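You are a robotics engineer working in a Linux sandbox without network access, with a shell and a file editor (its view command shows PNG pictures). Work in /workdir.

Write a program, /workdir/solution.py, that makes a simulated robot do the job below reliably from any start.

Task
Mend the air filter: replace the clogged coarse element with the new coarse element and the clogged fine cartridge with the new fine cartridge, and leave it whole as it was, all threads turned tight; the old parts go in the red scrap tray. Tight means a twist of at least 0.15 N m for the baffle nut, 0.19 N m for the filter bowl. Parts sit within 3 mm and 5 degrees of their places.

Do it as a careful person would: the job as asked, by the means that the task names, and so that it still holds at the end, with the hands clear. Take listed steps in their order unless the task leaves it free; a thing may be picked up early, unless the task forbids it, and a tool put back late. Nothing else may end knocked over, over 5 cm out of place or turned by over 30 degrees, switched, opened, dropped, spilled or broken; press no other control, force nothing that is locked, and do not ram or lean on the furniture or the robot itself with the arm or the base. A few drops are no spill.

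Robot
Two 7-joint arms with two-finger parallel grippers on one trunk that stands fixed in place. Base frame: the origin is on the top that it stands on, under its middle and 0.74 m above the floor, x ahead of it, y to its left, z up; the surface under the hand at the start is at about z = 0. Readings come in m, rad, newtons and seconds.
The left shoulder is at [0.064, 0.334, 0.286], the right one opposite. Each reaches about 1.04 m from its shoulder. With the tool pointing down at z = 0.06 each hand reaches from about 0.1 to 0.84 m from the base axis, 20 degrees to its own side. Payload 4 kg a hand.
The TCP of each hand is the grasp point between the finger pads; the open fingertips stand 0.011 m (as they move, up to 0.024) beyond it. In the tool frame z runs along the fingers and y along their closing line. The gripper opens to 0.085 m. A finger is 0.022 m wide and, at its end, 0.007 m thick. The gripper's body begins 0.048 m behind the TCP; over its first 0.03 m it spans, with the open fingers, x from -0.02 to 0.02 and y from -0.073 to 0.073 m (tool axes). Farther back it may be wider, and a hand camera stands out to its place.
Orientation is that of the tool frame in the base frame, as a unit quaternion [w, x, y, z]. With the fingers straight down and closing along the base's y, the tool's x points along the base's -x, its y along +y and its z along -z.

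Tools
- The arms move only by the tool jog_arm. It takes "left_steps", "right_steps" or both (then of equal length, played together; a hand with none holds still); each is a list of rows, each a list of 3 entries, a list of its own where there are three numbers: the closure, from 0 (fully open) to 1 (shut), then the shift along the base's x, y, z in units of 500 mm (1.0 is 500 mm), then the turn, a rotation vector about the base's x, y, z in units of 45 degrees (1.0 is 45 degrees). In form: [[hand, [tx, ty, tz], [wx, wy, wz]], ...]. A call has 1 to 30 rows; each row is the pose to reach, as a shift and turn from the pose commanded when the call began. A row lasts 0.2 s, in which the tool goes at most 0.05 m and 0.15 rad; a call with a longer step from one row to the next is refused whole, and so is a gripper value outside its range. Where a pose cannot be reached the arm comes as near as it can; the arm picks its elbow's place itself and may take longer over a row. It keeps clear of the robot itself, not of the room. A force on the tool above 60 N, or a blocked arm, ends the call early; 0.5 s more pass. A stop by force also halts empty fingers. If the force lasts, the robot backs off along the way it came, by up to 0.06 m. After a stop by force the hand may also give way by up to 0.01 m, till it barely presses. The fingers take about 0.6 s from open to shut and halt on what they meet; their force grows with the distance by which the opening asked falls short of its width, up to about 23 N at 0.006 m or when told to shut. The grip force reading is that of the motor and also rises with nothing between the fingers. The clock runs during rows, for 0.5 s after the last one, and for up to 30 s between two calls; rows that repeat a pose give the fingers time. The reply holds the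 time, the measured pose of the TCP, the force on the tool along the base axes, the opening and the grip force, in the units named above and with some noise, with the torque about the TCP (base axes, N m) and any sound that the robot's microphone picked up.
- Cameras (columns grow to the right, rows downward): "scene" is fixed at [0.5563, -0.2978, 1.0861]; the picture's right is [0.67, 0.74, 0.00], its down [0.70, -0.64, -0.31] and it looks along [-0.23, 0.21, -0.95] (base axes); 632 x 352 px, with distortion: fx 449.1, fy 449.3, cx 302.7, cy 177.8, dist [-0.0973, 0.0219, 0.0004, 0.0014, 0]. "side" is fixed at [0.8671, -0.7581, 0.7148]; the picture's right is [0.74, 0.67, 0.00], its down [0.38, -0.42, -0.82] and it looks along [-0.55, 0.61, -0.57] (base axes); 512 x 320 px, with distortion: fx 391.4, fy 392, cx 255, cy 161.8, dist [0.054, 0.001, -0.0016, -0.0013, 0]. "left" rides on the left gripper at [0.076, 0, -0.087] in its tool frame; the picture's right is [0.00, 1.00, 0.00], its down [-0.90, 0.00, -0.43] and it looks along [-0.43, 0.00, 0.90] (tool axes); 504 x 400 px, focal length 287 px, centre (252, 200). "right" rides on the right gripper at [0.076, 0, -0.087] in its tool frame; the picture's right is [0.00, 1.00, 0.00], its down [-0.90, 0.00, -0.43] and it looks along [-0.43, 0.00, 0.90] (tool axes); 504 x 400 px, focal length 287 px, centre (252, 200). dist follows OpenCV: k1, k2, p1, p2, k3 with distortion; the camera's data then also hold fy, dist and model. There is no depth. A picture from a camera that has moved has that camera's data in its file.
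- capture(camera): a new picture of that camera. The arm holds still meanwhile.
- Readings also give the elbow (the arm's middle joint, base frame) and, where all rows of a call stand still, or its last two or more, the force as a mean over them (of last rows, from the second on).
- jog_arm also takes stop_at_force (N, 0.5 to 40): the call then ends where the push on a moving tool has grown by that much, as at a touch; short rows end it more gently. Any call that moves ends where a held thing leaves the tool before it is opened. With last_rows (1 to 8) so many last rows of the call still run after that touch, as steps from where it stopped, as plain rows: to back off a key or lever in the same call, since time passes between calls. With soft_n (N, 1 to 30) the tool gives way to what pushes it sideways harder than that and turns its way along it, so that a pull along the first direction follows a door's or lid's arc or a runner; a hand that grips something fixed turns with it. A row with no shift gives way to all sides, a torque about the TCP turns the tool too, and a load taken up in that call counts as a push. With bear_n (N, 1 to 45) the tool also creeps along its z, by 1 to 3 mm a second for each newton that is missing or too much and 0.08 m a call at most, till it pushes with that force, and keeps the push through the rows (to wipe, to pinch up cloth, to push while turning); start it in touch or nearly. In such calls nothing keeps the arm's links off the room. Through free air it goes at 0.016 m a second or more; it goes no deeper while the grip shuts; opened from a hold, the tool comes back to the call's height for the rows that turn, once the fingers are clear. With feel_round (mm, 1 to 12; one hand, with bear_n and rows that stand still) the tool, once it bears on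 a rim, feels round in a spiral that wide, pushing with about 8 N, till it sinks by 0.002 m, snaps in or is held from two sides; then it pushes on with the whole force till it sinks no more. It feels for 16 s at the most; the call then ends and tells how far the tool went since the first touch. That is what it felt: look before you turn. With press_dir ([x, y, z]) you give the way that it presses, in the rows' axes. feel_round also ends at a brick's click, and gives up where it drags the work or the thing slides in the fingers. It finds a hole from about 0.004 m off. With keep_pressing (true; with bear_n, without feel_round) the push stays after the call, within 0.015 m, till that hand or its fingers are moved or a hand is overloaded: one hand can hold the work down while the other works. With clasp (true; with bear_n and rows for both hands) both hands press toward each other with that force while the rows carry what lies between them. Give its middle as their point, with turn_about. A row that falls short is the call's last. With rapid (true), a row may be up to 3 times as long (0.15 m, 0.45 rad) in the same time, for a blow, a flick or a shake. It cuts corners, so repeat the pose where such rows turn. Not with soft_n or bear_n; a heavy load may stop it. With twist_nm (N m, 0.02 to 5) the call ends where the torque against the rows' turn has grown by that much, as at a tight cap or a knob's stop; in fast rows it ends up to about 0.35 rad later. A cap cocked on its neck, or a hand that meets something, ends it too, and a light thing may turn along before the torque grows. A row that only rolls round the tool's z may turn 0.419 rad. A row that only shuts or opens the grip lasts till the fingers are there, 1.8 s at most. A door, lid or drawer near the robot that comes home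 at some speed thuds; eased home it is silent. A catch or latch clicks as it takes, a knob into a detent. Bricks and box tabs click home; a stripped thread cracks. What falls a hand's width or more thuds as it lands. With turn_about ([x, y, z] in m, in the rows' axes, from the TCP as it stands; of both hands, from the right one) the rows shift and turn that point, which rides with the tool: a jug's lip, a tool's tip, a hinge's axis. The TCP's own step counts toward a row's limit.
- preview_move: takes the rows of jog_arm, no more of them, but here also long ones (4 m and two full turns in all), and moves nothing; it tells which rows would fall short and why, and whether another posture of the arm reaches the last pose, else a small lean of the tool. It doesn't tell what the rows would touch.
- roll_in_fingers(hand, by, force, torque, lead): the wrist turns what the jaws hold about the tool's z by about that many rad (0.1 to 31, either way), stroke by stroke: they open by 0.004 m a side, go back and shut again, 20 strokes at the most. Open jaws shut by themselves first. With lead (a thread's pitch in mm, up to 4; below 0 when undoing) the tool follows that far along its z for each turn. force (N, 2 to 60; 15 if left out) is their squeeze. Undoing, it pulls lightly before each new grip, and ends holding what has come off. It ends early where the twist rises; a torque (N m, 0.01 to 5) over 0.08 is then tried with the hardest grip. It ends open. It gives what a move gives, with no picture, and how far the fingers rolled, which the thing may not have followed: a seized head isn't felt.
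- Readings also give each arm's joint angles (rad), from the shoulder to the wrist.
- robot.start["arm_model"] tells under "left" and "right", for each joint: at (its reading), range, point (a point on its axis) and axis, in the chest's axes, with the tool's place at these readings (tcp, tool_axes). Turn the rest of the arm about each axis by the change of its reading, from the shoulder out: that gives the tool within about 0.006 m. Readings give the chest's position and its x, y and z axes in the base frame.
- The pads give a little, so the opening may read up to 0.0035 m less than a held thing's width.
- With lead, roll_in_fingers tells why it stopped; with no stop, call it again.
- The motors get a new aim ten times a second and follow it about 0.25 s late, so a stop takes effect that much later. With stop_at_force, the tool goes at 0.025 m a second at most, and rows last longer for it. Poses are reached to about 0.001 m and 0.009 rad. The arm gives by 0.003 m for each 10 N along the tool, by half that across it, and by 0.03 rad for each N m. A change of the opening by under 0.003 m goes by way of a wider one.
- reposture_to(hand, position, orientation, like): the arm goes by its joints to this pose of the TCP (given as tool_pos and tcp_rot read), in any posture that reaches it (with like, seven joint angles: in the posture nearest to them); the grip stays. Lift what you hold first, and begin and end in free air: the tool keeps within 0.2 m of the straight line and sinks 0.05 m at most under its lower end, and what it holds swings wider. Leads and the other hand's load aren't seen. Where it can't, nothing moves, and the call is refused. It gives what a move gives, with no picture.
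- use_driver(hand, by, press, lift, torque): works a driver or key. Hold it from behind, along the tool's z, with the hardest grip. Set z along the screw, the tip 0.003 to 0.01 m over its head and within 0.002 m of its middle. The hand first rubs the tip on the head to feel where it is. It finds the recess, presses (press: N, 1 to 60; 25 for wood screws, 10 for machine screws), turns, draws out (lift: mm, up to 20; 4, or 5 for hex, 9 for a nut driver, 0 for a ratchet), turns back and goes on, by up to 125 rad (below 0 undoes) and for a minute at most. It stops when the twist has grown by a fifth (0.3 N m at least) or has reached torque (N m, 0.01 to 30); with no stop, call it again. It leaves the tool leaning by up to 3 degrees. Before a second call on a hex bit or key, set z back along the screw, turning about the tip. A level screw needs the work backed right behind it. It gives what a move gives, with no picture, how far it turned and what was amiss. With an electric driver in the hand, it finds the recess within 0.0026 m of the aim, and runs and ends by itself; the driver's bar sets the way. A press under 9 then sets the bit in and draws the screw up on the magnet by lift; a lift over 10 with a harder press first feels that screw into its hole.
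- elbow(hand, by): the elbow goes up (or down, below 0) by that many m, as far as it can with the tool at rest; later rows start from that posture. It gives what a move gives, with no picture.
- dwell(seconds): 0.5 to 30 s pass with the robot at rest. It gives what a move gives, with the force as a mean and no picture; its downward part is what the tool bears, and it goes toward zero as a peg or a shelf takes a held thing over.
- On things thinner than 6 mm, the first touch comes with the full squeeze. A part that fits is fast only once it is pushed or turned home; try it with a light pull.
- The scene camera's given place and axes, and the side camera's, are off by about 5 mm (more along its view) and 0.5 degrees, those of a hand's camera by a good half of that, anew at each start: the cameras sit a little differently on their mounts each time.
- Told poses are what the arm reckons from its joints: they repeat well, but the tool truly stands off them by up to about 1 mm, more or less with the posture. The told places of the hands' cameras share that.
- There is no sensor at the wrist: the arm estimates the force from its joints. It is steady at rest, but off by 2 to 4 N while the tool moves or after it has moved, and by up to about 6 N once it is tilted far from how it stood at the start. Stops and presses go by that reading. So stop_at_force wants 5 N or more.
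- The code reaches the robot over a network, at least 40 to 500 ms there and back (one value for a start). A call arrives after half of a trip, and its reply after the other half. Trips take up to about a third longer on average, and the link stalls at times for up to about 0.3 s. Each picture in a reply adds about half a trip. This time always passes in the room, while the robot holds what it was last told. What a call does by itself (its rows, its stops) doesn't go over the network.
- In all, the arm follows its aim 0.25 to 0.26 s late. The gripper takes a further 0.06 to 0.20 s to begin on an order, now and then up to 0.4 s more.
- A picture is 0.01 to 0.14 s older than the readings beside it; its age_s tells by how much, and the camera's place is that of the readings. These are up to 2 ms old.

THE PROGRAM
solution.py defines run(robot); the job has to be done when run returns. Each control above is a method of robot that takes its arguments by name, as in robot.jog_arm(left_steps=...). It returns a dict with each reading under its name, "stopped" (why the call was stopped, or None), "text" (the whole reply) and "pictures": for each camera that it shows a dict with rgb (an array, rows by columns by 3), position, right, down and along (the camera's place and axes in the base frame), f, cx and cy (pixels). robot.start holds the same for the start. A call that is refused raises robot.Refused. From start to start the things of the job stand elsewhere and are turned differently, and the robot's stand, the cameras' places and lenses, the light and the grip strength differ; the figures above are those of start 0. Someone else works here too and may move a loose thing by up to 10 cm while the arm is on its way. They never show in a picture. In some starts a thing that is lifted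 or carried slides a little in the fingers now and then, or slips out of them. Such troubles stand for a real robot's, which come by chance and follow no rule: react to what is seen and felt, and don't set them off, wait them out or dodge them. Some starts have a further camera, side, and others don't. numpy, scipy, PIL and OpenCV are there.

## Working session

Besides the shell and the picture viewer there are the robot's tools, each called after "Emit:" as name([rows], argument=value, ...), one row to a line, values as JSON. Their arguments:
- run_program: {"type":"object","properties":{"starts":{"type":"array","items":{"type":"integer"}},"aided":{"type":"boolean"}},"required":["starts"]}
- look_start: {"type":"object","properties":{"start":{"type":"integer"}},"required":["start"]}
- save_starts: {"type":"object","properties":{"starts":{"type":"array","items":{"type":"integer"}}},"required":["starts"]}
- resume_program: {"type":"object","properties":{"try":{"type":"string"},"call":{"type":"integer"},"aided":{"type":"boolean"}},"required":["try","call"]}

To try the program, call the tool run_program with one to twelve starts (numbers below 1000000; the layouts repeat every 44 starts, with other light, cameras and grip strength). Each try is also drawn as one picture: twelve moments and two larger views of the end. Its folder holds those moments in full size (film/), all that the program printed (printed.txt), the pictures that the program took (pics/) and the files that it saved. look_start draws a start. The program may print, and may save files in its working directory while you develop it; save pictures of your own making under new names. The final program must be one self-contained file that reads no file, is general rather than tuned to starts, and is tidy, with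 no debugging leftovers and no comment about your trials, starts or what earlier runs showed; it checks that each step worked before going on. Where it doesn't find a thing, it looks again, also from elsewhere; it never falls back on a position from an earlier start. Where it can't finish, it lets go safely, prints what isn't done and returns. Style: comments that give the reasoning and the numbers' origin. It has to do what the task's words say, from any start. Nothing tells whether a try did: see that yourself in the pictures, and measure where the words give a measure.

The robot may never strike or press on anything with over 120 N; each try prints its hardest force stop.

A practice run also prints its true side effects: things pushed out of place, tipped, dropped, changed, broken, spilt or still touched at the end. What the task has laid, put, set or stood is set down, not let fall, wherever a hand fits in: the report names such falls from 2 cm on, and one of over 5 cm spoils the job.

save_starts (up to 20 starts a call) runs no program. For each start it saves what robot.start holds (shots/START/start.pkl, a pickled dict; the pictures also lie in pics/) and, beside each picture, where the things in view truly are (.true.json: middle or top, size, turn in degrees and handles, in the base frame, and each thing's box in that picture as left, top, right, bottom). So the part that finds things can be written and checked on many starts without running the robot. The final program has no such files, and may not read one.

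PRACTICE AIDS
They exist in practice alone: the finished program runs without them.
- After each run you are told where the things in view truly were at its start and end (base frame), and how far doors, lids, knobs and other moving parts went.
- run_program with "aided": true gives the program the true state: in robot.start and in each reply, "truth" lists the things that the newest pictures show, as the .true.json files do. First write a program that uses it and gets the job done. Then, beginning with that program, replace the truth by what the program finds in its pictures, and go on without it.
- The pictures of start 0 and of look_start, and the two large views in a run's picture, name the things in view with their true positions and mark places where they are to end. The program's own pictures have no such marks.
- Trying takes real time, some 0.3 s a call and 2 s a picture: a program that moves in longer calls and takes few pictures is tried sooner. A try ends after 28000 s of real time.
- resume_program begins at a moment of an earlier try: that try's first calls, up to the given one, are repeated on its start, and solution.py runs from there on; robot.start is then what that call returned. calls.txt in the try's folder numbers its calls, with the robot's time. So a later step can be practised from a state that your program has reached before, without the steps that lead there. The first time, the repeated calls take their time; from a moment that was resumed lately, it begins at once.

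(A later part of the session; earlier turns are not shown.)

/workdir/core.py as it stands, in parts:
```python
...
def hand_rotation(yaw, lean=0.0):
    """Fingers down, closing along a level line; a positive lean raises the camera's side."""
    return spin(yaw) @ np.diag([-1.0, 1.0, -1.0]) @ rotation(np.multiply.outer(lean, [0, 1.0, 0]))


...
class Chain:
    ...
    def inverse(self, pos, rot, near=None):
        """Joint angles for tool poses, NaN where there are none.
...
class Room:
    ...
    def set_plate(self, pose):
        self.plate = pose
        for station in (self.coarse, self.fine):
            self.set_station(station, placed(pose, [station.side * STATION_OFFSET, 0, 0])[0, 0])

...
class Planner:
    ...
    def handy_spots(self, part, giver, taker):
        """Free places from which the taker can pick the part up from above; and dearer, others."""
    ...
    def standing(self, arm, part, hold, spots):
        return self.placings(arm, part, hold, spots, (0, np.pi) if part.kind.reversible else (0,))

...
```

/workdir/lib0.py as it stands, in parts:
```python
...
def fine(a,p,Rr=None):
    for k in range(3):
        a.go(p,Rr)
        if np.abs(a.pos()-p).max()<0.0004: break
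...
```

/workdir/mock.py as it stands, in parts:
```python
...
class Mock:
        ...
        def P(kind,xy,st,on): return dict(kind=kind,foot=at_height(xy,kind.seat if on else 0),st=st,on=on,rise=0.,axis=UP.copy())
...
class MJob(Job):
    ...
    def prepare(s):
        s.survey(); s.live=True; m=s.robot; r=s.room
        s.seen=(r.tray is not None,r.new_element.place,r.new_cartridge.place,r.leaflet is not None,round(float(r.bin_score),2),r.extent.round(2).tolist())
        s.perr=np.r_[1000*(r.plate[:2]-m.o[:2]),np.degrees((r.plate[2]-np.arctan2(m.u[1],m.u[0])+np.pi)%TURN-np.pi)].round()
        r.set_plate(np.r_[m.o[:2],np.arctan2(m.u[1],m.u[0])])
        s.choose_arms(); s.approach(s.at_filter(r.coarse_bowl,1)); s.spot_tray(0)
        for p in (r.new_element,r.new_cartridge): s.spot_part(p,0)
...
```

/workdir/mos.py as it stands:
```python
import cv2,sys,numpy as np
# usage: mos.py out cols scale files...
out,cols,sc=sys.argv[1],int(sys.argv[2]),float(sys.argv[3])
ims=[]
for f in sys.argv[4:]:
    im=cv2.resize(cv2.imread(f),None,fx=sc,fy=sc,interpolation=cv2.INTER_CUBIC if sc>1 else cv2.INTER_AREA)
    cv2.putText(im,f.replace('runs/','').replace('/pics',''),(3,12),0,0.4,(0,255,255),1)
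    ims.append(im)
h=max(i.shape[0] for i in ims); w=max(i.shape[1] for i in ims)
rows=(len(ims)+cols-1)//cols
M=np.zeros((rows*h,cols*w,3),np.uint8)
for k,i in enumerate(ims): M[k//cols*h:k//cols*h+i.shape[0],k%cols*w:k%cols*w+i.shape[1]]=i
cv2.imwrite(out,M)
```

Emit:
run_program(starts=[3068,3069,3070,3071,3072,3073,3074,3075,3076,3077,3078,3079])

```text
start 3068: the program ran to its end; ended at 877 s after 327 calls; force stops 0; side effects: none; picture: runs/048_start3068/film.png
truly, at the start (base frame, m): new coarse element middle [0.16, 0.034, 0.017], turned 121.0 degrees; new fine cartridge middle [0.304, -0.192, 0.028], turned 167.0 degrees; baffle nut middle [0.2, -0.118, 0.102], turned -90.0 degrees; filter bowl middle [0.2, -0.118, 0.109], turned -90.0 degrees; filter bowl middle [0.2, -0.222, 0.109], turned -90.0 degrees; clogged coarse element middle [0.2, -0.118, 0.079], turned -90.0 degrees; clogged fine cartridge middle [0.2, -0.222, 0.09], turned -90.0 degrees; red scrap tray top [0.205, -0.43, 0.004], turned -90.0 degrees; filter leaflet middle [0.516, -0.168, 0.133], turned -111.0 degrees; red scrap tray middle [0.205, -0.43, 0.018], turned -90.0 degrees
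truly, at the end (base frame, m): new coarse element middle [0.2, -0.119, 0.079], turned 41.0 degrees; new fine cartridge middle [0.2, -0.223, 0.09], turned 122.0 degrees; baffle nut middle [0.2, -0.118, 0.102], turned -152.0 degrees; filter bowl middle [0.2, -0.118, 0.109], turned 3.0 degrees; filter bowl middle [0.2, -0.222, 0.109], turned 32.0 degrees; clogged coarse element middle [0.22, -0.446, 0.021], turned -64.0 degrees; clogged fine cartridge middle [0.207, -0.407, 0.032], turned 30.0 degrees; red scrap tray top [0.205, -0.43, 0.004], turned -90.0 degrees; filter leaflet middle [0.516, -0.168, 0.133], turned -111.0 degrees; red scrap tray middle [0.205, -0.43, 0.018], turned -90.0 degrees
Setback: the left arm has no free way to [ 0.19 -0.38  0.1 ]
Setback: something is under the clogged cartridge
Both inserts are replaced, all threads are tight, the old parts are scrapped.
t 877 calls 327

start 3069: the program ran to its end; ended at 942 s after 307 calls; force stops 0; side effects: none; picture: runs/048_start3069/film.png
truly, at the start (base frame, m): new coarse element middle [0.152, -0.295, 0.017], turned 141.0 degrees; new fine cartridge middle [0.251, -0.201, 0.028], turned 86.0 degrees; baffle nut middle [0.318, -0.1, 0.102], turned 0.0 degrees; filter bowl middle [0.318, -0.1, 0.109], turned 0.0 degrees; filter bowl middle [0.422, -0.1, 0.109], turned 0.0 degrees; clogged coarse element middle [0.318, -0.1, 0.079], turned 0.0 degrees; clogged fine cartridge middle [0.422, -0.1, 0.09], turned 0.0 degrees; red scrap tray top [0.63, -0.095, 0.004], turned 0.0 degrees; filter leaflet middle [0.333, 0.124, 0.133], turned -9.0 degrees
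truly, at the end (base frame, m): new coarse element middle [0.318, -0.1, 0.079], turned 137.0 degrees; new fine cartridge middle [0.422, -0.1, 0.09], turned 53.0 degrees; baffle nut middle [0.318, -0.1, 0.102], turned 46.0 degrees; filter bowl middle [0.318, -0.1, 0.109], turned 59.0 degrees; filter bowl middle [0.422, -0.1, 0.109], turned 86.0 degrees; clogged coarse element middle [0.613, -0.097, 0.021], turned -11.0 degrees; clogged fine cartridge middle [0.673, -0.091, 0.032], turned -68.0 degrees; red scrap tray top [0.63, -0.095, 0.004], turned 0.0 degrees; filter leaflet middle [0.333, 0.124, 0.133], turned -9.0 degrees; red scrap tray middle [0.63, -0.095, 0.018], turned 0.0 degrees
Both inserts are replaced, all threads are tight, the old parts are scrapped.
t 942 calls 307

start 3070: the program ran to its end; ended at 788 s after 296 calls; force stops 0; side effects: none; picture: runs/048_start3070/film.png
truly, at the start (base frame, m): new coarse element middle [0.484, -0.198, 0.017], turned 151.0 degrees; new fine cartridge middle [0.41, 0.039, 0.028], turned -19.0 degrees; baffle nut middle [0.318, -0.1, 0.102], turned 0.0 degrees; filter bowl middle [0.318, -0.1, 0.109], turned 0.0 degrees; filter bowl middle [0.422, -0.1, 0.109], turned 0.0 degrees; clogged coarse element middle [0.318, -0.1, 0.079], turned 0.0 degrees; clogged fine cartridge middle [0.422, -0.1, 0.09], turned 0.0 degrees; red scrap tray top [0.63, -0.095, 0.004], turned 0.0 degrees; filter leaflet middle [0.372, 0.241, 0.133], turned 15.0 degrees
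truly, at the end (base frame, m): new coarse element middle [0.318, -0.1, 0.079], turned 161.0 degrees; new fine cartridge middle [0.422, -0.099, 0.09], turned -54.0 degrees; baffle nut middle [0.318, -0.1, 0.102], turned 43.0 degrees; filter bowl middle [0.318, -0.1, 0.109], turned 23.0 degrees; filter bowl middle [0.422, -0.1, 0.109], turned 107.0 degrees; clogged coarse element middle [0.611, -0.095, 0.021], turned -11.0 degrees; clogged fine cartridge middle [0.671, -0.091, 0.032], turned -67.0 degrees; red scrap tray top [0.63, -0.095, 0.004], turned 0.0 degrees; filter leaflet middle [0.372, 0.241, 0.133], turned 15.0 degrees; red scrap tray middle [0.63, -0.095, 0.018], turned 0.0 degrees
Both inserts are replaced, all threads are tight, the old parts are scrapped.
t 788 calls 296

start 3071: the program ran to its end; ended at 827 s after 283 calls; force stops 0; side effects: none; picture: runs/048_start3071/film.png
truly, at the start (base frame, m): new coarse element middle [0.104, -0.239, 0.017], turned 150.0 degrees; new fine cartridge middle [0.205, -0.066, 0.028], turned -69.0 degrees; baffle nut middle [0.318, -0.1, 0.102], turned 0.0 degrees; filter bowl middle [0.318, -0.1, 0.109], turned 0.0 degrees; filter bowl middle [0.422, -0.1, 0.109], turned 0.0 degrees; clogged coarse element middle [0.318, -0.1, 0.079], turned 0.0 degrees; clogged fine cartridge middle [0.422, -0.1, 0.09], turned 0.0 degrees; red scrap tray top [0.63, -0.095, 0.004], turned 0.0 degrees; filter leaflet middle [0.388, 0.12, 0.133], turned -3.0 degrees; red scrap tray middle [0.63, -0.095, 0.018], turned 0.0 degrees
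truly, at the end (base frame, m): new coarse element middle [0.318, -0.1, 0.079], turned 68.0 degrees; new fine cartridge middle [0.422, -0.1, 0.09], turned -81.0 degrees; baffle nut middle [0.318, -0.1, 0.102], turned 60.0 degrees; filter bowl middle [0.318, -0.1, 0.109], turned 84.0 degrees; filter bowl middle [0.422, -0.1, 0.109], turned 122.0 degrees; clogged coarse element middle [0.611, -0.091, 0.021], turned -11.0 degrees; clogged fine cartridge middle [0.667, -0.092, 0.032], turned -68.0 degrees; red scrap tray top [0.63, -0.095, 0.004], turned 0.0 degrees; filter leaflet middle [0.388, 0.12, 0.133], turned -3.0 degrees; red scrap tray middle [0.63, -0.095, 0.018], turned 0.0 degrees
Both inserts are replaced, all threads are tight, the old parts are scrapped.
t 827 calls 283

start 3072: the program ran to its end; ended at 785 s after 279 calls; force stops 0; side effects: none; picture: runs/048_start3072/film.png
truly, at the start (base frame, m): new coarse element middle [0.174, -0.084, 0.017], turned 100.0 degrees; new fine cartridge middle [0.204, -0.149, 0.028], turned 160.0 degrees; baffle nut middle [0.318, -0.1, 0.102], turned 0.0 degrees; filter bowl middle [0.318, -0.1, 0.109], turned 0.0 degrees; filter bowl middle [0.422, -0.1, 0.109], turned 0.0 degrees; clogged coarse element middle [0.318, -0.1, 0.079], turned 0.0 degrees; clogged fine cartridge middle [0.422, -0.1, 0.09], turned 0.0 degrees; red scrap tray top [0.63, -0.095, 0.004], turned 0.0 degrees; filter leaflet middle [0.387, 0.177, 0.133], turned -21.0 degrees; red scrap tray middle [0.63, -0.095, 0.018], turned 0.0 degrees
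truly, at the end (base frame, m): new coarse element middle [0.318, -0.1, 0.079], turned 90.0 degrees; new fine cartridge middle [0.422, -0.099, 0.09], turned 93.0 degrees; baffle nut middle [0.318, -0.1, 0.102], turned 29.0 degrees; filter bowl middle [0.318, -0.1, 0.109], turned -34.0 degrees; filter bowl middle [0.422, -0.1, 0.109], turned 133.0 degrees; clogged coarse element middle [0.611, -0.098, 0.021], turned -11.0 degrees; clogged fine cartridge middle [0.665, -0.095, 0.032], turned -90.0 degrees; red scrap tray top [0.63, -0.095, 0.004], turned 0.0 degrees; filter leaflet middle [0.387, 0.177, 0.133], turned -21.0 degrees; red scrap tray middle [0.63, -0.095, 0.018], turned 0.0 degrees
Both inserts are replaced, all threads are tight, the old parts are scrapped.
t 785 calls 279

start 3073: the program ran to its end; ended at 828 s after 286 calls; force stops 0; side effects: none; picture: runs/048_start3073/film.png
truly, at the start (base frame, m): new coarse element middle [0.152, 0.294, 0.017], turned -4.0 degrees; new fine cartridge middle [0.216, 0.272, 0.028], turned 14.0 degrees; baffle nut middle [0.2, 0.082, 0.102], turned -90.0 degrees; filter bowl middle [0.2, 0.082, 0.109], turned -90.0 degrees; filter bowl middle [0.2, -0.022, 0.109], turned -90.0 degrees; clogged coarse element middle [0.2, 0.082, 0.079], turned -90.0 degrees; clogged fine cartridge middle [0.2, -0.022, 0.09], turned -90.0 degrees; red scrap tray top [0.205, -0.23, 0.004], turned -90.0 degrees; filter leaflet middle [0.505, 0.04, 0.133], turned -98.0 degrees; parts bin middle [0.6, 0.49, 0.063], turned -87.0 degrees
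truly, at the end (base frame, m): new coarse element middle [0.2, 0.082, 0.079], turned 47.0 degrees; new fine cartridge middle [0.2, -0.021, 0.09], turned 25.0 degrees; baffle nut middle [0.2, 0.082, 0.102], turned -117.0 degrees; filter bowl middle [0.2, 0.082, 0.109], turned -91.0 degrees; filter bowl middle [0.2, -0.022, 0.109], turned 1.0 degrees; clogged coarse element middle [0.202, -0.199, 0.021], turned -125.0 degrees; clogged fine cartridge middle [0.236, -0.209, 0.032], turned 166.0 degrees; red scrap tray top [0.205, -0.23, 0.004], turned -90.0 degrees; filter leaflet middle [0.505, 0.04, 0.133], turned -98.0 degrees; red scrap tray middle [0.205, -0.23, 0.018], turned -90.0 degrees
Setback: the baffle nut slipped out of the fingers
Both inserts are replaced, all threads are tight, the old parts are scrapped.
t 828 calls 286

start 3074: the program ran to its end; ended at 797 s after 280 calls; force stops 0; side effects: none; picture: runs/048_start3074/film.png
truly, at the start (base frame, m): new coarse element middle [0.313, -0.23, 0.017], turned 88.0 degrees; new fine cartridge middle [0.302, -0.004, 0.028], turned 89.0 degrees; baffle nut middle [0.318, -0.1, 0.102], turned 0.0 degrees; filter bowl middle [0.318, -0.1, 0.109], turned 0.0 degrees; filter bowl middle [0.422, -0.1, 0.109], turned 0.0 degrees; clogged coarse element middle [0.318, -0.1, 0.079], turned 0.0 degrees; clogged fine cartridge middle [0.422, -0.1, 0.09], turned 0.0 degrees; red scrap tray top [0.63, -0.095, 0.004], turned 0.0 degrees; filter leaflet middle [0.412, 0.196, 0.133], turned -15.0 degrees
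truly, at the end (base frame, m): new coarse element middle [0.313, -0.23, 0.017], turned 88.0 degrees; new fine cartridge middle [0.302, -0.004, 0.028], turned 89.0 degrees; baffle nut middle [0.318, -0.1, 0.102], turned 0.0 degrees; filter bowl middle [0.18, 0.039, 0.047], turned -46.0 degrees; filter bowl middle [0.422, -0.1, 0.109], turned 0.0 degrees; clogged coarse element middle [0.318, -0.1, 0.079], turned 0.0 degrees; clogged fine cartridge middle [0.422, -0.1, 0.09], turned 0.0 degrees; red scrap tray top [0.63, -0.095, 0.004], turned 0.0 degrees; filter leaflet middle [0.412, 0.196, 0.133], turned -15.0 degrees
Setback: there is no place for the coarse filter's bowl
Setback: there is no place for the coarse filter's bowl
Setback: there is no place for the coarse filter's bowl
Setback: there is no place for the coarse filter's bowl
Setback: there is no place for the coarse filter's bowl
Setback: there is no place for the coarse filter's bowl
Setback: there is no place for the coarse filter's bowl
Setback: there is no place for the coarse filter's bowl
Setback: there is no place for the coarse filter's bowl
Setback: there is no place for the coarse filter's bowl
Setback: there is no place for the coarse filter's bowl
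Setback: there is no place for the coarse filter's bowl
Not done: take off the coarse filter's bowl; take off the baffle nut; put the clogged element in the tray; fit the new element; tighten the baffle nut; take off the fine filter's bowl; put the clogged cartridge in the tray; fit the new cartridge; tighten the fine filter's bowl; tighten the coarse filter's bowl.
t 796 calls 280

start 3075: the program ran to its end; ended at 768 s after 273 calls; force stops 0; side effects: none; picture: runs/048_start3075/film.png
truly, at the start (base frame, m): new coarse element middle [0.35, 0.18, 0.017], turned -154.0 degrees; new fine cartridge middle [0.043, 0.245, 0.028], turned 68.0 degrees; baffle nut middle [0.2, 0.082, 0.102], turned -90.0 degrees; filter bowl middle [0.2, 0.082, 0.109], turned -90.0 degrees; filter bowl middle [0.2, -0.022, 0.109], turned -90.0 degrees; clogged coarse element middle [0.2, 0.082, 0.079], turned -90.0 degrees; clogged fine cartridge middle [0.2, -0.022, 0.09], turned -90.0 degrees; red scrap tray top [0.205, -0.23, 0.004], turned -90.0 degrees; filter leaflet middle [0.537, -0.04, 0.133], turned -104.0 degrees; red scrap tray middle [0.205, -0.23, 0.018], turned -90.0 degrees
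truly, at the end (base frame, m): new coarse element middle [0.2, 0.082, 0.079], turned -162.0 degrees; new fine cartridge middle [0.2, -0.022, 0.09], turned 174.0 degrees; baffle nut middle [0.2, 0.082, 0.102], turned -145.0 degrees; filter bowl middle [0.2, 0.082, 0.109], turned 47.0 degrees; filter bowl middle [0.2, -0.022, 0.109], turned 70.0 degrees; clogged coarse element middle [0.221, -0.211, 0.021], turned 168.0 degrees; clogged fine cartridge middle [0.202, -0.18, 0.032], turned -100.0 degrees; red scrap tray top [0.205, -0.23, 0.004], turned -90.0 degrees; parts bin middle [0.6, 0.49, 0.063], turned -87.0 degrees; filter leaflet middle [0.537, -0.04, 0.133], turned -104.0 degrees; red scrap tray middle [0.205, -0.23, 0.018], turned -90.0 degrees
Both inserts are replaced, all threads are tight, the old parts are scrapped.
t 768 calls 273

start 3076: the program ran to its end; ended at 797 s after 254 calls; force stops 0; side effects: none; picture: runs/048_start3076/film.png
truly, at the start (base frame, m): new coarse element middle [0.2, 0.283, 0.017], turned -175.0 degrees; new fine cartridge middle [0.27, 0.276, 0.028], turned 64.0 degrees; baffle nut middle [0.2, 0.082, 0.102], turned -90.0 degrees; filter bowl middle [0.2, 0.082, 0.109], turned -90.0 degrees; filter bowl middle [0.2, -0.022, 0.109], turned -90.0 degrees; clogged coarse element middle [0.2, 0.082, 0.079], turned -90.0 degrees; clogged fine cartridge middle [0.2, -0.022, 0.09], turned -90.0 degrees; red scrap tray top [0.205, -0.23, 0.004], turned -90.0 degrees; filter leaflet middle [0.474, 0.154, 0.133], turned -77.0 degrees; parts bin middle [0.6, 0.49, 0.063], turned -87.0 degrees; red scrap tray middle [0.205, -0.23, 0.018], turned -90.0 degrees
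truly, at the end (base frame, m): new coarse element middle [0.201, 0.082, 0.079], turned -104.0 degrees; new fine cartridge middle [0.199, -0.022, 0.09], turned 64.0 degrees; baffle nut middle [0.2, 0.082, 0.102], turned -12.0 degrees; filter bowl middle [0.2, 0.082, 0.109], turned -87.0 degrees; filter bowl middle [0.2, -0.022, 0.109], turned 2.0 degrees; clogged coarse element middle [0.218, -0.21, 0.021], turned 149.0 degrees; clogged fine cartridge middle [0.205, -0.176, 0.032], turned -101.0 degrees; red scrap tray top [0.205, -0.23, 0.004], turned -90.0 degrees; filter leaflet middle [0.474, 0.154, 0.133], turned -77.0 degrees; red scrap tray middle [0.205, -0.23, 0.018], turned -90.0 degrees
Both inserts are replaced, all threads are tight, the old parts are scrapped.
t 797 calls 254

start 3077: the program ran to its end; ended at 780 s after 271 calls; force stops 0; side effects: none; picture: runs/048_start3077/film.png
truly, at the start (base frame, m): new coarse element middle [0.025, -0.125, 0.017], turned -61.0 degrees; new fine cartridge middle [0.288, 0.183, 0.028], turned -124.0 degrees; baffle nut middle [0.2, -0.118, 0.102], turned -90.0 degrees; filter bowl middle [0.2, -0.118, 0.109], turned -90.0 degrees; filter bowl middle [0.2, -0.222, 0.109], turned -90.0 degrees; clogged coarse element middle [0.2, -0.118, 0.079], turned -90.0 degrees; clogged fine cartridge middle [0.2, -0.222, 0.09], turned -90.0 degrees; red scrap tray top [0.205, -0.43, 0.004], turned -90.0 degrees; filter leaflet middle [0.537, -0.079, 0.133], turned -82.0 degrees; red scrap tray middle [0.205, -0.43, 0.018], turned -90.0 degrees
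truly, at the end (base frame, m): new coarse element middle [0.2, -0.118, 0.079], turned -75.0 degrees; new fine cartridge middle [0.201, -0.222, 0.09], turned 179.0 degrees; baffle nut middle [0.2, -0.118, 0.102], turned -73.0 degrees; filter bowl middle [0.2, -0.118, 0.109], turned -45.0 degrees; filter bowl middle [0.2, -0.222, 0.109], turned 35.0 degrees; clogged coarse element middle [0.2, -0.373, 0.021], turned -146.0 degrees; clogged fine cartridge middle [0.201, -0.422, 0.032], turned -146.0 degrees; red scrap tray top [0.205, -0.43, 0.004], turned -90.0 degrees; filter leaflet middle [0.537, -0.079, 0.133], turned -82.0 degrees; red scrap tray middle [0.205, -0.43, 0.018], turned -90.0 degrees
Both inserts are replaced, all threads are tight, the old parts are scrapped.
t 780 calls 271

start 3078: the program ran to its end; ended at 766 s after 256 calls; force stops 0; side effects: none; picture: runs/048_start3078/film.png
truly, at the start (base frame, m): new coarse element middle [0.244, 0.192, 0.017], turned 52.0 degrees; new fine cartridge middle [0.294, 0.028, 0.028], turned -55.0 degrees; baffle nut middle [0.2, 0.082, 0.102], turned -90.0 degrees; filter bowl middle [0.2, 0.082, 0.109], turned -90.0 degrees; filter bowl middle [0.2, -0.022, 0.109], turned -90.0 degrees; clogged coarse element middle [0.2, 0.082, 0.079], turned -90.0 degrees; clogged fine cartridge middle [0.2, -0.022, 0.09], turned -90.0 degrees; red scrap tray top [0.205, -0.23, 0.004], turned -90.0 degrees; filter leaflet middle [0.492, 0.043, 0.133], turned -92.0 degrees
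truly, at the end (base frame, m): new coarse element middle [0.2, 0.082, 0.079], turned 42.0 degrees; new fine cartridge middle [0.2, -0.023, 0.09], turned -43.0 degrees; baffle nut middle [0.2, 0.082, 0.102], turned -44.0 degrees; filter bowl middle [0.2, 0.082, 0.109], turned -100.0 degrees; filter bowl middle [0.2, -0.022, 0.109], turned 58.0 degrees; clogged coarse element middle [0.224, -0.212, 0.021], turned 146.0 degrees; clogged fine cartridge middle [0.205, -0.175, 0.032], turned -113.0 degrees; red scrap tray top [0.205, -0.23, 0.004], turned -90.0 degrees; filter leaflet middle [0.492, 0.043, 0.133], turned -92.0 degrees; red scrap tray middle [0.205, -0.23, 0.018], turned -90.0 degrees
Both inserts are replaced, all threads are tight, the old parts are scrapped.
t 766 calls 256

start 3079: the program ran to its end; ended at 735 s after 261 calls; force stops 0; side effects: none; picture: runs/048_start3079/film.png
truly, at the start (base frame, m): new coarse element middle [0.056, -0.123, 0.017], turned 173.0 degrees; new fine cartridge middle [0.287, 0.229, 0.028], turned -144.0 degrees; baffle nut middle [0.2, -0.018, 0.102], turned -90.0 degrees; filter bowl middle [0.2, -0.018, 0.109], turned -90.0 degrees; filter bowl middle [0.2, -0.122, 0.109], turned -90.0 degrees; clogged coarse element middle [0.2, -0.018, 0.079], turned -90.0 degrees; clogged fine cartridge middle [0.2, -0.122, 0.09], turned -90.0 degrees; red scrap tray top [0.205, -0.33, 0.004], turned -90.0 degrees; filter leaflet middle [0.492, -0.11, 0.133], turned -83.0 degrees; red scrap tray middle [0.205, -0.33, 0.018], turned -90.0 degrees
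truly, at the end (base frame, m): new coarse element middle [0.2, -0.018, 0.079], turned -142.0 degrees; new fine cartridge middle [0.201, -0.122, 0.09], turned 148.0 degrees; baffle nut middle [0.2, -0.018, 0.102], turned -160.0 degrees; filter bowl middle [0.2, -0.018, 0.109], turned -79.0 degrees; filter bowl middle [0.2, -0.122, 0.109], turned -54.0 degrees; clogged coarse element middle [0.206, -0.311, 0.021], turned -101.0 degrees; clogged fine cartridge middle [0.203, -0.372, 0.032], turned -169.0 degrees; red scrap tray top [0.205, -0.33, 0.004], turned -90.0 degrees; filter leaflet middle [0.492, -0.11, 0.133], turned -83.0 degrees; red scrap tray middle [0.205, -0.33, 0.018], turned -90.0 degrees
Both inserts are replaced, all threads are tight, the old parts are scrapped.
t 735 calls 261
```

```bash
cd /workdir && cat sp.sh; grep -n "ROOM\|SPOT" runs/048_start3074/log.txt | cut -c1-330 | head; sed -n 20,75p runs/048_start3074/log.txt | cut -c1-170; cat pic.py
```

```text
#!/bin/bash
# sp.sh dir from to : compact list of spots and setbacks between calls
awk -v a=$2 -v b=$3 '/^ *[0-9]+ /{c=$1} c>=a&&c<=b&&/SPOT|SETBACK|DROP/{print c,$0}' runs/$1/log.txt | sed -E "s/ +SPOT [a-z' ]*(bowl|nut|element|cartridge)//; s/False False/-/; s/ err False//; s/  +/ /g" | awk '{t=$0; sub(/.*true /,"",t); sub(/ err.*/,"",t); if (t==p) sub(/ true .*\)/,""); p=t; printf "%s; ", $0}' | cut -c1-2500; echo
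6:   SPOT new element True [ 0.3148 -0.2301  0.017 ] [0. 0. 1.] err None
7:   SPOT new cartridge True [ 0.3056 -0.0048  0.0275] [0. 0. 1.] err None
8:   ROOM plate [ 0.3701 -0.0978 -0.008 ] coarse [ 0.3181 -0.0974  0.    ] tray [ 0.62937588 -0.08908539 -0.005     ] leaf [ 0.39148599  0.10471452 -0.25546707] bin None 0.2 [[-0.59, -0.31], [0.59, 0.53]]
17:   SPOT new element True [ 0.3103 -0.2231  0.017 ] [0. 0. 1.] err None
18:   SPOT new cartridge True [ 0.3021 -0.0033  0.0275] [0. 0. 1.] err None
19:   ROOM plate [ 0.3696 -0.0988 -0.0127] coarse [ 0.3176 -0.0981  0.    ] tray [ 0.62860474 -0.09025507 -0.005     ] leaf [ 0.39148599  0.10471452 -0.25546707] bin [-0.15236374  0.36169298  1.88986218] 0.29447114 [[-0.59, -0.32], [0.6, 0.53]]
STEP remove ["coarse filter's bowl"]
 13   22.6 reposture<drive<go<travel r:repo p(0.3172 -0.0984 0.1967) y-2.76 tl0.006 o0.0672 F(0 1 -0) T0.08 q3 0.04 q7 -0.34 dq 0.00 0.00 dt 1.6 off 0.04
 14   23.4 glide<drive<go<travel r p(0.3185 -0.0978 0.1971) y-2.74 tl0.004 o0.0672 F(0 1 1) T0.04 q3 0.04 q7 -0.32 n1
 15   27.3 feel_to<descend<take_off<remove r p(0.3178 -0.0981 0.1163) y-2.74 tl0.004 o0.0672 F(0 1 2) T0.04 q3 0.03 q7 -0.31 n3
 16   29.1 shut<take_off<remove r p(0.3186 -0.0995 0.1170) y-2.74 tl0.003 o0.0484 F(4 -2 4) T0.08 q3 0.03 q7 -0.31 n1
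 17   33.5 regrip<feel_axis<take_off<remove r p(0.3177 -0.0980 0.1169) y-1.17 tl0.007 o0.0487 F(-0 1 4) T0.11 q3 -0.41 q7 0.96 n11
 18   37.9 regrip<feel_axis<take_off<remove r p(0.3182 -0.0999 0.1167) y-2.74 tl0.008 o0.0484 F(0 -0 4) T0.12 q3 0.00 q7 -0.32 n11
 19   41.4 unscrew<take_off<remove r p(0.3193 -0.1001 0.1177) y0.01 tl0.006 o0.0479 F(2 -1 -5) T0.14 q3 -0.76 q7 1.89 n14
 20   48.7 unscrew<take_off<remove r p(0.3185 -0.0999 0.1180) y0.01 tl0.004 o0.0484 F(2 2 -9) T0.12 q3 -0.77 q7 1.89 n30
 21   56.2 unscrew<take_off<remove r p(0.3183 -0.0999 0.1188) y0.01 tl0.006 o0.0487 F(2 2 -9) T0.19 q3 -0.76 q7 1.89 n30
 22   63.7 unscrew<take_off<remove r p(0.3186 -0.1000 0.1198) y0.00 tl0.007 o0.0487 F(1 2 -7) T0.15 q3 -0.76 q7 1.89 n30
 23   71.2 unscrew<take_off<remove r p(0.3183 -0.0997 0.1228) y0.00 tl0.006 o0.0487 F(-0 1 0) T0.06 q3 -0.76 q7 1.90 n30
 24   74.8 feel_to<probe<take_off<remove r p(0.3183 -0.0997 0.1974) y0.00 tl0.006 o0.0487 F(-0 -1 -0) T0.03 q3 -0.89 q7 2.06 n4
 25   77.4 reposture<drive<go<travel r:repo p(0.3753 -0.1826 0.1795) y-0.98 tl0.038 o0.0487 F(-1 2 0) T0.12 q3 -0.45 q7 1.54 dq 0.44 0.52 dt 2.4 off 0.01
 26   79.7 reposture<drive<go<travel r:repo p(0.4199 -0.2803 0.1781) y-1.96 tl0.007 o0.0487 F(-0 1 2) T0.23 q3 -0.03 q7 1.02 dq 0.42 0.52 dt 2.3 off 0.03
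 27   81.2 reposture<drive<go<travel r:repo p(0.4200 -0.2802 0.1190) y-1.96 tl0.009 o0.0487 F(-0 1 2) T0.29 q3 -0.03 q7 1.01 dq 0.20 0.01 dt 1.5 off 0.03
 28   82.0 glide<drive<go<travel r p(0.4202 -0.2803 0.1188) y-1.97 tl0.003 o0.0487 F(-1 1 1) T0.25 q3 -0.04 q7 1.02 n1
 29   82.0 capture<look<look_around<set_down capture {'camera': 'right'}
 30   84.5 reposture<drive<go<make_way l:repo p(0.2385 -0.0497 0.4402) y0.41 tl0.000 o0.0851 F(-2 -0 -0) T-0.03 q3 -0.10 q7 1.58 dq 0.41 0.01 dt 2.3 off 0.01
 31   86.3 reposture<drive<go<make_way l:repo p(0.3816 0.0609 0.4399) y0.85 tl0.002 o0.0851 F(-1 -1 -0) T0.01 q3 -0.02 q7 1.60 dq 0.39 0.02 dt 1.8 off 0.02
 32   88.3 reposture<drive<go<make_way l:repo p(0.4667 0.2217 0.4401) y1.29 tl0.004 o0.0851 F(-0 -0 -0) T-0.05 q3 -0.01 q7 1.60 dq 0.43 0.00 dt 2.0 off 0.01
 33   89.2 glide<drive<go<make_way l p(0.4651 0.2213 0.4399) y1.28 tl0.006 o0.0851 F(-1 0 1) T-0.11 q3 -0.01 q7 1.61 n1
 34   94.2 drive<go<travel<set_down r p(0.3006 -0.0349 0.2226) y-1.44 tl0.006 o0.0487 F(1 -2 0) T0.12 q3 -0.35 q7 0.70 n21
 35   97.2 drive<go<travel<set_down r p(0.1800 0.0405 0.1189) y-1.18 tl0.008 o0.0487 F(0 1 2) T0.11 q3 -0.39 q7 0.46 n12
 36   97.2 capture<look<look_around<set_down capture {'camera': 'right'}
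 37  102.6 drive<go<travel<set_down r p(0.3983 -0.1808 0.2377) y-2.36 tl0.013 o0.0487 F(-0 2 0) T0.07 q3 -0.05 q7 0.35 n21
 38  105.7 drive<go<travel<set_down r p(0.4192 -0.2800 0.1180) y-2.75 tl0.009 o0.0487 F(0 1 2) T0.16 q3 0.10 q7 0.31 n12
 39  105.7 capture<look<look_around<set_down capture {'camera': 'right'}
 40  111.3 drive<go<travel<set_down r p(0.3003 -0.0348 0.2228) y-1.97 tl0.002 o0.0487 F(1 0 1) T0.07 q3 -0.25 q7 0.21 n21
 41  114.4 drive<go<travel<set_down r p(0.1800 0.0404 0.1189) y-1.57 tl0.010 o0.0487 F(-0 0 1) T0.15 q3 -0.33 q7 0.10 n12
 42  114.4 capture<look<look_around<set_down capture {'camera': 'right'}
 43  120.6 drive<go<travel<set_down r p(0.3978 -0.1799 0.2384) y-2.46 tl0.016 o0.0487 F(-0 1 1) T0.09 q3 -0.04 q7 0.25 n21
 44  123.7 drive<go<travel<set_down r p(0.4196 -0.2796 0.1193) y-2.75 tl0.006 o0.0487 F(1 -1 0) T0.12 q3 0.07 q7 0.30 n12
 45  123.7 capture<look<look_around<set_down capture {'camera': 'right'}
 46  129.9 drive<go<travel<set_down r p(0.3016 -0.0357 0.2225) y-1.96 tl0.008 o0.0487 F(0 1 1) T0.32 q3 -0.22 q7 0.22 n21
 47  132.9 drive<go<travel<set_down r p(0.1804 0.0397 0.1190) y-1.57 tl0.006 o0.0487 F(0 0 0) T0.06 q3 -0.34 q7 0.09 n12
 48  132.9 capture<look<look_around<set_down capture {'camera': 'right'}
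SETBACK there is no place for the coarse filter's bowl
RECOVER
 49  137.5 feel_to<back_out<recover<recover r p(0.1805 0.0399 0.2097) y-1.57 tl0.006 o0.0487 F(-2 2 -0) T0.29 q3 -0.39 q7 0.16 n5
 50  142.6 drive<go<travel<set_down r p(0.4195 -0.2734 0.2482) y-2.73 tl0.004 o0.0487 F(-0 2 1) T0.05 q3 0.07 q7 0.28 n21
 51  144.7 drive<go<travel<set_down r p(0.4202 -0.2802 0.1191) y-2.75 tl0.004 o0.0487 F(1 -1 2) T0.13 q3 0.10 q7 0.32 n7
 52  144.7 capture<look<look_around<set_down capture {'camera': 'right'}
 53  150.1 drive<go<travel<set_down r p(0.3012 -0.0353 0.2223) y-1.96 tl0.007 o0.0487 F(-0 0 1) T0.13 q3 -0.25 q7 0.21 n21
 54  153.2 drive<go<travel<set_down r p(0.1801 0.0395 0.1191) y-1.58 tl0.003 o0.0487 F(1 1 2) T0.06 q3 -0.36 q7 0.07 n12
 55  153.2 capture<look<look_around<set_down capture {'camera': 'right'}
 56  158.6 drive<go<travel<set_down r p(0.3985 -0.1801 0.2383) y-2.74 tl0.011 o0.0487 F(-0 2 -1) T0.18 q3 -0.01 q7 -0.03 n21
 57  161.7 drive<go<travel<set_down r p(0.4198 -0.2800 0.1189) y-3.14 tl0.008 o0.0487 F(1 -1 1) T0.21 q3 0.15 q7 -0.04 n12
 58  161.7 capture<look<look_around<set_down capture {'camera': 'right'}
 59  167.2 drive<go<travel<set_down r p(0.3009 -0.0345 0.2224) y-2.35 tl0.009 o0.0487 F(-0 0 0) T0.00 q3 -0.19 q7 -0.16 n21
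 60  170.2 drive<go<travel<set_down r p(0.1801 0.0401 0.1189) y-1.96 tl0.010 o0.0487 F(0 1 1) T0.13 q3 -0.28 q7 -0.24 n12
 61  170.2 capture<look<look_around<set_down capture {'camera': 'right'}
 62  175.8 drive<go<travel<set_down r p(0.3987 -0.1795 0.2392) y-2.84 tl0.013 o0.0487 F(-2 1 0) T0.10 q3 0.03 q7 -0.12 n21
 63  178.9 drive<go<travel<set_down r p(0.4200 -0.2800 0.1190) y3.14 tl0.008 o0.0487 F(1 0 0) T0.16 q3 0.13 q7 -0.06 n12
 64  178.9 capture<look<look_around<set_down capture {'camera': 'right'}
 65  184.3 drive<go<travel<set_down r p(0.3011 -0.0347 0.2226) y-2.36 tl0.006 o0.0487 F(0 -1 -0) T0.28 q3 -0.16 q7 -0.15 n21
import glob,re,sys,os
def pics(d):
    calls=[int(l.split()[0]) for l in open(d+'/calls.txt') if l.rstrip().endswith('capture')]
    fs=[f for f in sorted(glob.glob(d+'/pics/*.png'),key=lambda f:int(os.path.basename(f).split('_')[0])) if not os.path.basename(f).startswith('000')]
    return calls,fs
if __name__=='__main__':
    c,f=pics(sys.argv[1]); print(len(c),len(f))
    if len(sys.argv)>2:
        m=dict(zip(c,f)); os.system('python mos.py v/m.png 3 0.9 '+' '.join(m[int(k)] for k in sys.argv[2:]))
```

View /workdir/runs/048_start3074/film.png

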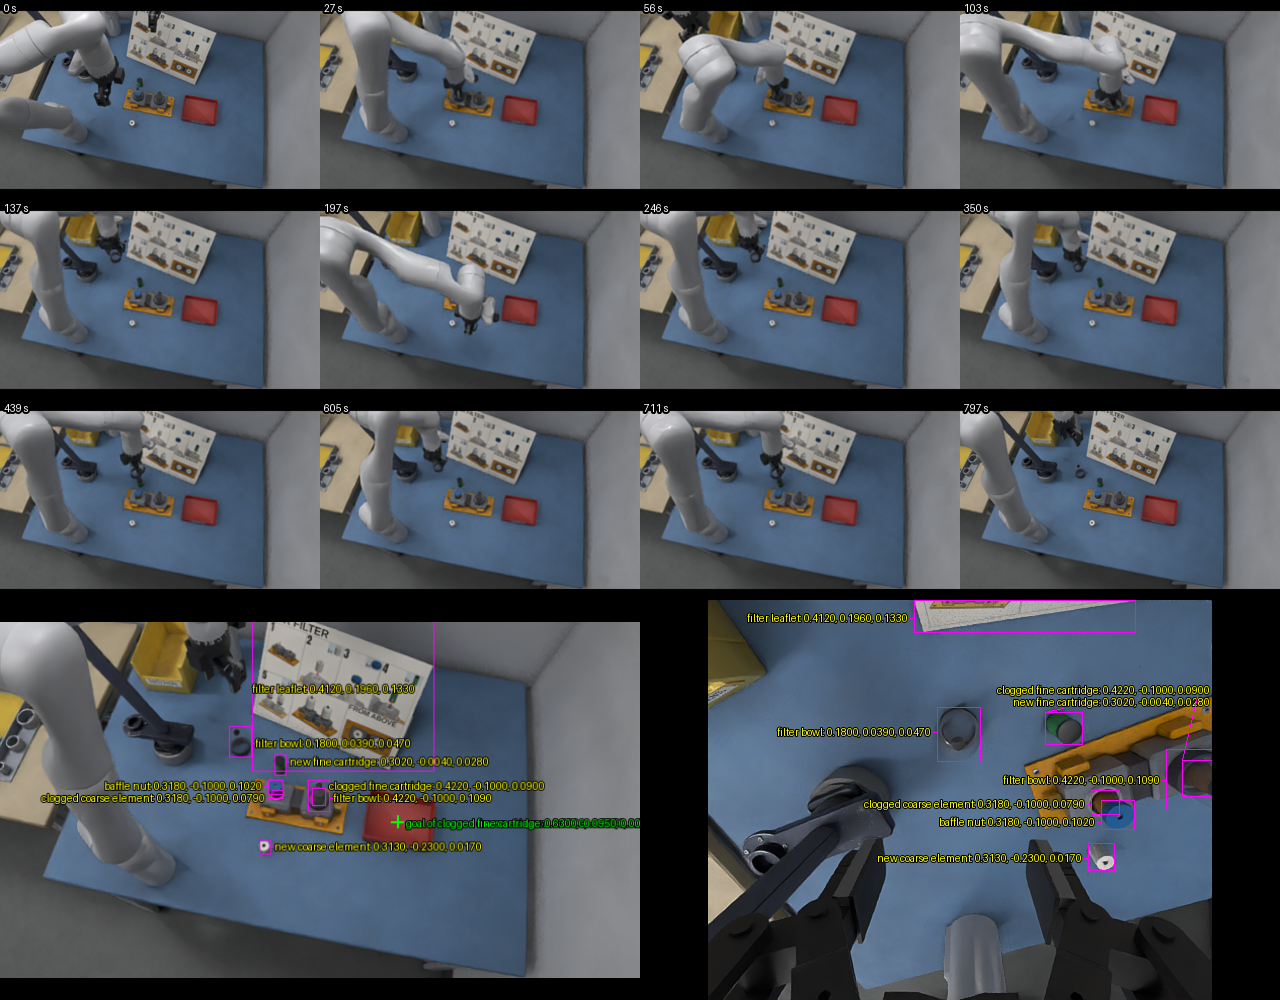

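```bash
cd /workdir && cat > t_osc.py <<'EOF'
from mock import *
m=Mock(38); j=MJob(m); j.prepare(); r=j.room; P=j.planner
r.set_plate(np.array([0.3701,-0.1006,-0.0127])); r.leaflet=np.array([0.3915,0.1047,-0.2555]); r.bin=np.array([-0.152,0.3617,1.89]); r.bin_score=0.294
r.new_element.foot=np.array([0.3103,-0.2231,0]); r.new_cartridge.foot=np.array([0.3021,-0.0033,0])
arm=j.arms[1]; r.coarse.arm=r.fine.arm=arm; part=r.coarse_bowl; part.place='hand'; arm.part=part; arm.hold=(np.array([0,0,0.054]),np.array([0,0,-1.]))
for pos,yaw in (((0.42,-0.28,0.119),-2.75),((0.18,0.04,0.119),-1.57)):
    q=arm.chain.inverse(np.array(pos),hand_rotation(yaw))[0]; arm.readings['right_joint angles']=q.tolist(); arm.readings['right_tool_pos']=list(pos)
    rs=P.standing(arm,part,arm.hold,P.handy_spots(part,arm,arm)); seen={}
    for x in rs: seen.setdefault(tuple(x.pos[:2].round(2)),round(float(x.cost),3))
    print(pos,q[6].round(2),[(list(map(float,k)),v) for k,v in list(seen.items())[:4]])
EOF
python t_osc.py; grep -n "SETBACK" runs/048_start3068/log.txt; awk '/STEP scrap .."clogged cartridge|STEP scrap ..clogged cartridge/{p=1} /STEP fit ..new cartridge/{p=0} p' runs/048_start3068/log.txt | cut -c1-165 | sed -n 6,70p; grep -n "SPOT clogged element" runs/048_start3068/log.txt
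```

```text
(0.42, -0.28, 0.119) 0.26 [([0.42, -0.28], 0.78), ([0.46, -0.26], 0.849), ([0.2, 0.04], 0.874), ([0.5, -0.28], 0.924)]
(0.18, 0.04, 0.119) 0.32 [([0.42, -0.28], 0.79), ([0.46, -0.26], 0.85), ([0.2, 0.04], 0.866), ([0.5, -0.28], 0.93)]
80:SETBACK the left arm has no free way to [ 0.19 -0.38  0.1 ]
222:SETBACK something is under the clogged cartridge
196  549.8 feel_to<probe<take_off<scrap l p(0.2003 -0.2218 0.1586) y2.75 tl0.004 o0.0275 F(-1 -0 -2) T-0.11 q3 -0.15 q7 -1.00 n3
197  553.1 drive<go<travel<set_down l p(0.2080 -0.3706 0.1027) y1.57 tl0.004 o0.0275 F(-2 0 -1) T-0.05 q3 -0.31 q7 0.15 n12
198  553.1 capture<look<look_around<set_down capture {'camera': 'left'}
199  554.3 drive<go<travel<set_down l p(0.2063 -0.3575 0.1029) y1.57 tl0.004 o0.0275 F(-1 -1 1) T0.01 q3 -0.32 q7 0.13 n1
200  556.3 feel_to<probe<lower<touch_down l p(0.2065 -0.3579 0.0787) y1.57 tl0.004 o0.0275 F(-0 -1 1) T-0.06 q3 -0.31 q7 0.12 n4 STOP stopped in row 2 (left hand): t
201  557.5 feel_to<probe<lower<touch_down l p(0.2065 -0.3584 0.0787) y1.57 tl0.006 o0.0275 F(-2 -1 0) T-0.03 q3 -0.31 q7 0.12 n3 STOP stopped in row 1 (left hand): t
SETBACK something is under the clogged cartridge
RECOVER
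202  561.7 feel_to<back_out<recover<recover l p(0.2055 -0.3573 0.1682) y1.57 tl0.004 o0.0275 F(0 -0 -1) T-0.08 q3 -0.30 q7 0.16 n5
203  565.9 drive<go<travel<set_down l p(0.3399 -0.0789 0.1092) y1.96 tl0.004 o0.0275 F(-0 0 -0) T-0.05 q3 -0.27 q7 0.03 n17
204  565.9 capture<look<look_around<set_down capture {'camera': 'left'}
205  567.0 drive<go<travel<set_down l p(0.3394 -0.0789 0.1088) y1.96 tl0.004 o0.0275 F(-1 0 0) T-0.02 q3 -0.27 q7 0.03 n1
206  570.7 feel_to<probe<lower<touch_down l p(0.3396 -0.0799 0.0437) y1.96 tl0.003 o0.0275 F(-1 -1 1) T-0.07 q3 -0.24 q7 0.01 n4 STOP stopped in row 4 (left hand): t
207  571.7 open<let_go<touch_down<set_down l p(0.3396 -0.0799 0.0436) y1.96 tl0.002 o0.0444 F(-0 -1 1) T-0.06 q3 -0.24 q7 0.01 n1
208  572.7 glide<let_go<touch_down<set_down l p(0.3398 -0.0800 0.1100) y1.96 tl0.004 o0.0444 F(-1 -1 -2) T-0.10 q3 -0.27 q7 0.03 n2
209  574.0 open<approach<fetch<scrap r p(-0.2373 -0.6276 0.4397) y2.38 tl0.006 o0.0499 F(-1 2 -0) T-0.09 q3 -0.01 q7 1.59 n1
210  577.3 drive<go<make_way<travel l p(0.4662 0.2221 0.3401) y2.88 tl0.003 o0.0444 F(0 0 -0) T-0.04 q3 -0.01 q7 0.00 n11
211  579.6 reposture<drive<go<travel r:repo p(-0.0315 -0.6156 0.4519) y3.04 tl0.017 o0.0499 F(-2 0 1) T-0.05 q3 -0.07 q7 1.77 dq 0.42 0.18 dt 2.1 off 0.06
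212  582.0 reposture<drive<go<travel r:repo p(0.0877 -0.5080 0.4243) y-2.58 tl0.039 o0.0499 F(-0 1 0) T-0.04 q3 0.04 q7 1.91 dq 0.63 0.14 dt 2.4 off 0.09
213  584.1 reposture<drive<go<travel r:repo p(0.2085 -0.5373 0.3629) y-2.14 tl0.129 o0.0499 F(0 3 -1) T-0.10 q3 -0.01 q7 1.78 dq 0.50 0.13 dt 2.1 off 0.01
214  586.4 reposture<drive<go<travel r:repo p(0.3461 -0.4583 0.2928) y-1.65 tl0.229 o0.0499 F(-1 2 2) T0.03 q3 -0.11 q7 1.60 dq 0.50 0.18 dt 2.3 off 0.11
215  588.7 reposture<drive<go<travel r:repo p(0.4111 -0.2785 0.2159) y-1.10 tl0.289 o0.0499 F(-0 1 2) T-0.08 q3 -0.04 q7 1.43 dq 0.67 0.17 dt 2.3 off 0.04
216  591.0 reposture<drive<go<travel r:repo p(0.3350 -0.0771 0.1350) y-0.52 tl0.302 o0.0499 F(0 1 2) T-0.12 q3 -0.03 q7 1.26 dq 0.61 0.17 dt 2.3 off 0.03
217  591.8 glide<drive<go<travel r p(0.3351 -0.0771 0.1349) y-0.52 tl0.300 o0.0499 F(1 1 2) T-0.16 q3 -0.03 q7 1.26 n1
218  591.8 capture<look<look_around<fetch capture {'camera': 'right'}
   SPOT clogged cartridge True [ 0.3356 -0.0804  0.0275] [0. 0. 1.] err None
219  593.2 drive<go<travel<approach r p(0.3315 -0.0781 0.1348) y-0.52 tl0.301 o0.0499 F(0 3 3) T-0.10 q3 -0.03 q7 1.25 n1
220  597.5 feel_to<descend<grasp<fetch r p(0.3314 -0.0780 0.0436) y-0.52 tl0.300 o0.0499 F(0 3 0) T-0.09 q3 0.08 q7 1.04 n3
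221  599.2 shut<grasp<fetch<scrap r p(0.3313 -0.0783 0.0437) y-0.52 tl0.301 o0.0275 F(-1 3 1) T-0.01 q3 0.08 q7 1.04 n1
222  600.4 glide<grasp<fetch<scrap r p(0.3312 -0.0780 0.1040) y-0.52 tl0.301 o0.0275 F(2 3 -0) T-0.30 q3 -0.02 q7 1.17 n3
223  602.7 reposture<drive<go<travel r:repo p(0.3487 -0.2562 0.1122) y-1.53 tl0.259 o0.0275 F(-0 2 -2) T-0.03 q3 -0.03 q7 0.80 dq 0.51 0.37 dt 2.2 off 0.01
224  604.7 reposture<drive<go<travel r:repo p(0.2811 -0.3765 0.1214) y-2.53 tl0.254 o0.0275 F(-1 2 0) T0.17 q3 -0.01 q7 0.45 dq 0.49 0.35 dt 2.0 off 0.00
225  606.7 reposture<drive<go<travel r:repo p(0.1925 -0.4165 0.1329) y2.75 tl0.299 o0.0275 F(0 -1 -1) T-0.07 q3 0.02 q7 0.10 dq 0.49 0.35 dt 2.0 off 0.02
226  607.9 reposture<drive<go<travel r:repo p(0.1920 -0.4161 0.1027) y2.76 tl0.301 o0.0275 F(0 3 0) T0.17 q3 0.02 q7 0.09 dq 0.14 0.01 dt 1.2 off 0.02
227  608.7 glide<drive<go<travel r p(0.1929 -0.4170 0.1026) y2.74 tl0.301 o0.0275 F(0 2 -2) T0.14 q3 0.02 q7 0.09 n1
228  608.7 capture<look<look_around<set_down capture {'camera': 'right'}
   SPOT clogged element True [ 0.2222 -0.4452  0.021 ] [0. 0. 1.] err None
229  610.7 drive<go<travel<set_down r p(0.2134 -0.4134 0.1022) y2.35 tl0.298 o0.0275 F(-0 0 -2) T-0.04 q3 0.08 q7 -0.08 n4
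230  613.8 feel_to<probe<lower<touch_down r p(0.2132 -0.4128 0.0476) y2.35 tl0.298 o0.0275 F(0 1 2) T0.02 q3 0.05 q7 -0.03 n4 STOP stopped in row 4 (right hand): the
231  614.8 open<let_go<touch_down<set_down r p(0.2132 -0.4128 0.0475) y2.35 tl0.298 o0.0440 F(0 1 1) T0.02 q3 0.05 q7 -0.03 n1
232  615.8 glide<let_go<touch_down<set_down r p(0.2135 -0.4125 0.1027) y2.35 tl0.299 o0.0440 F(1 1 -0) T-0.09 q3 0.09 q7 -0.08 n2
233  615.8 capture<look<scrap capture {'camera': 'right'}
   SPOT clogged cartridge False False False err False
98:   SPOT clogged element True [ 0.3421 -0.0794  0.017 ] [0. 0. 1.] err None
115:   SPOT clogged element False False False err False
252:   SPOT clogged element True [ 0.2222 -0.4452  0.021 ] [0. 0. 1.] err None
```

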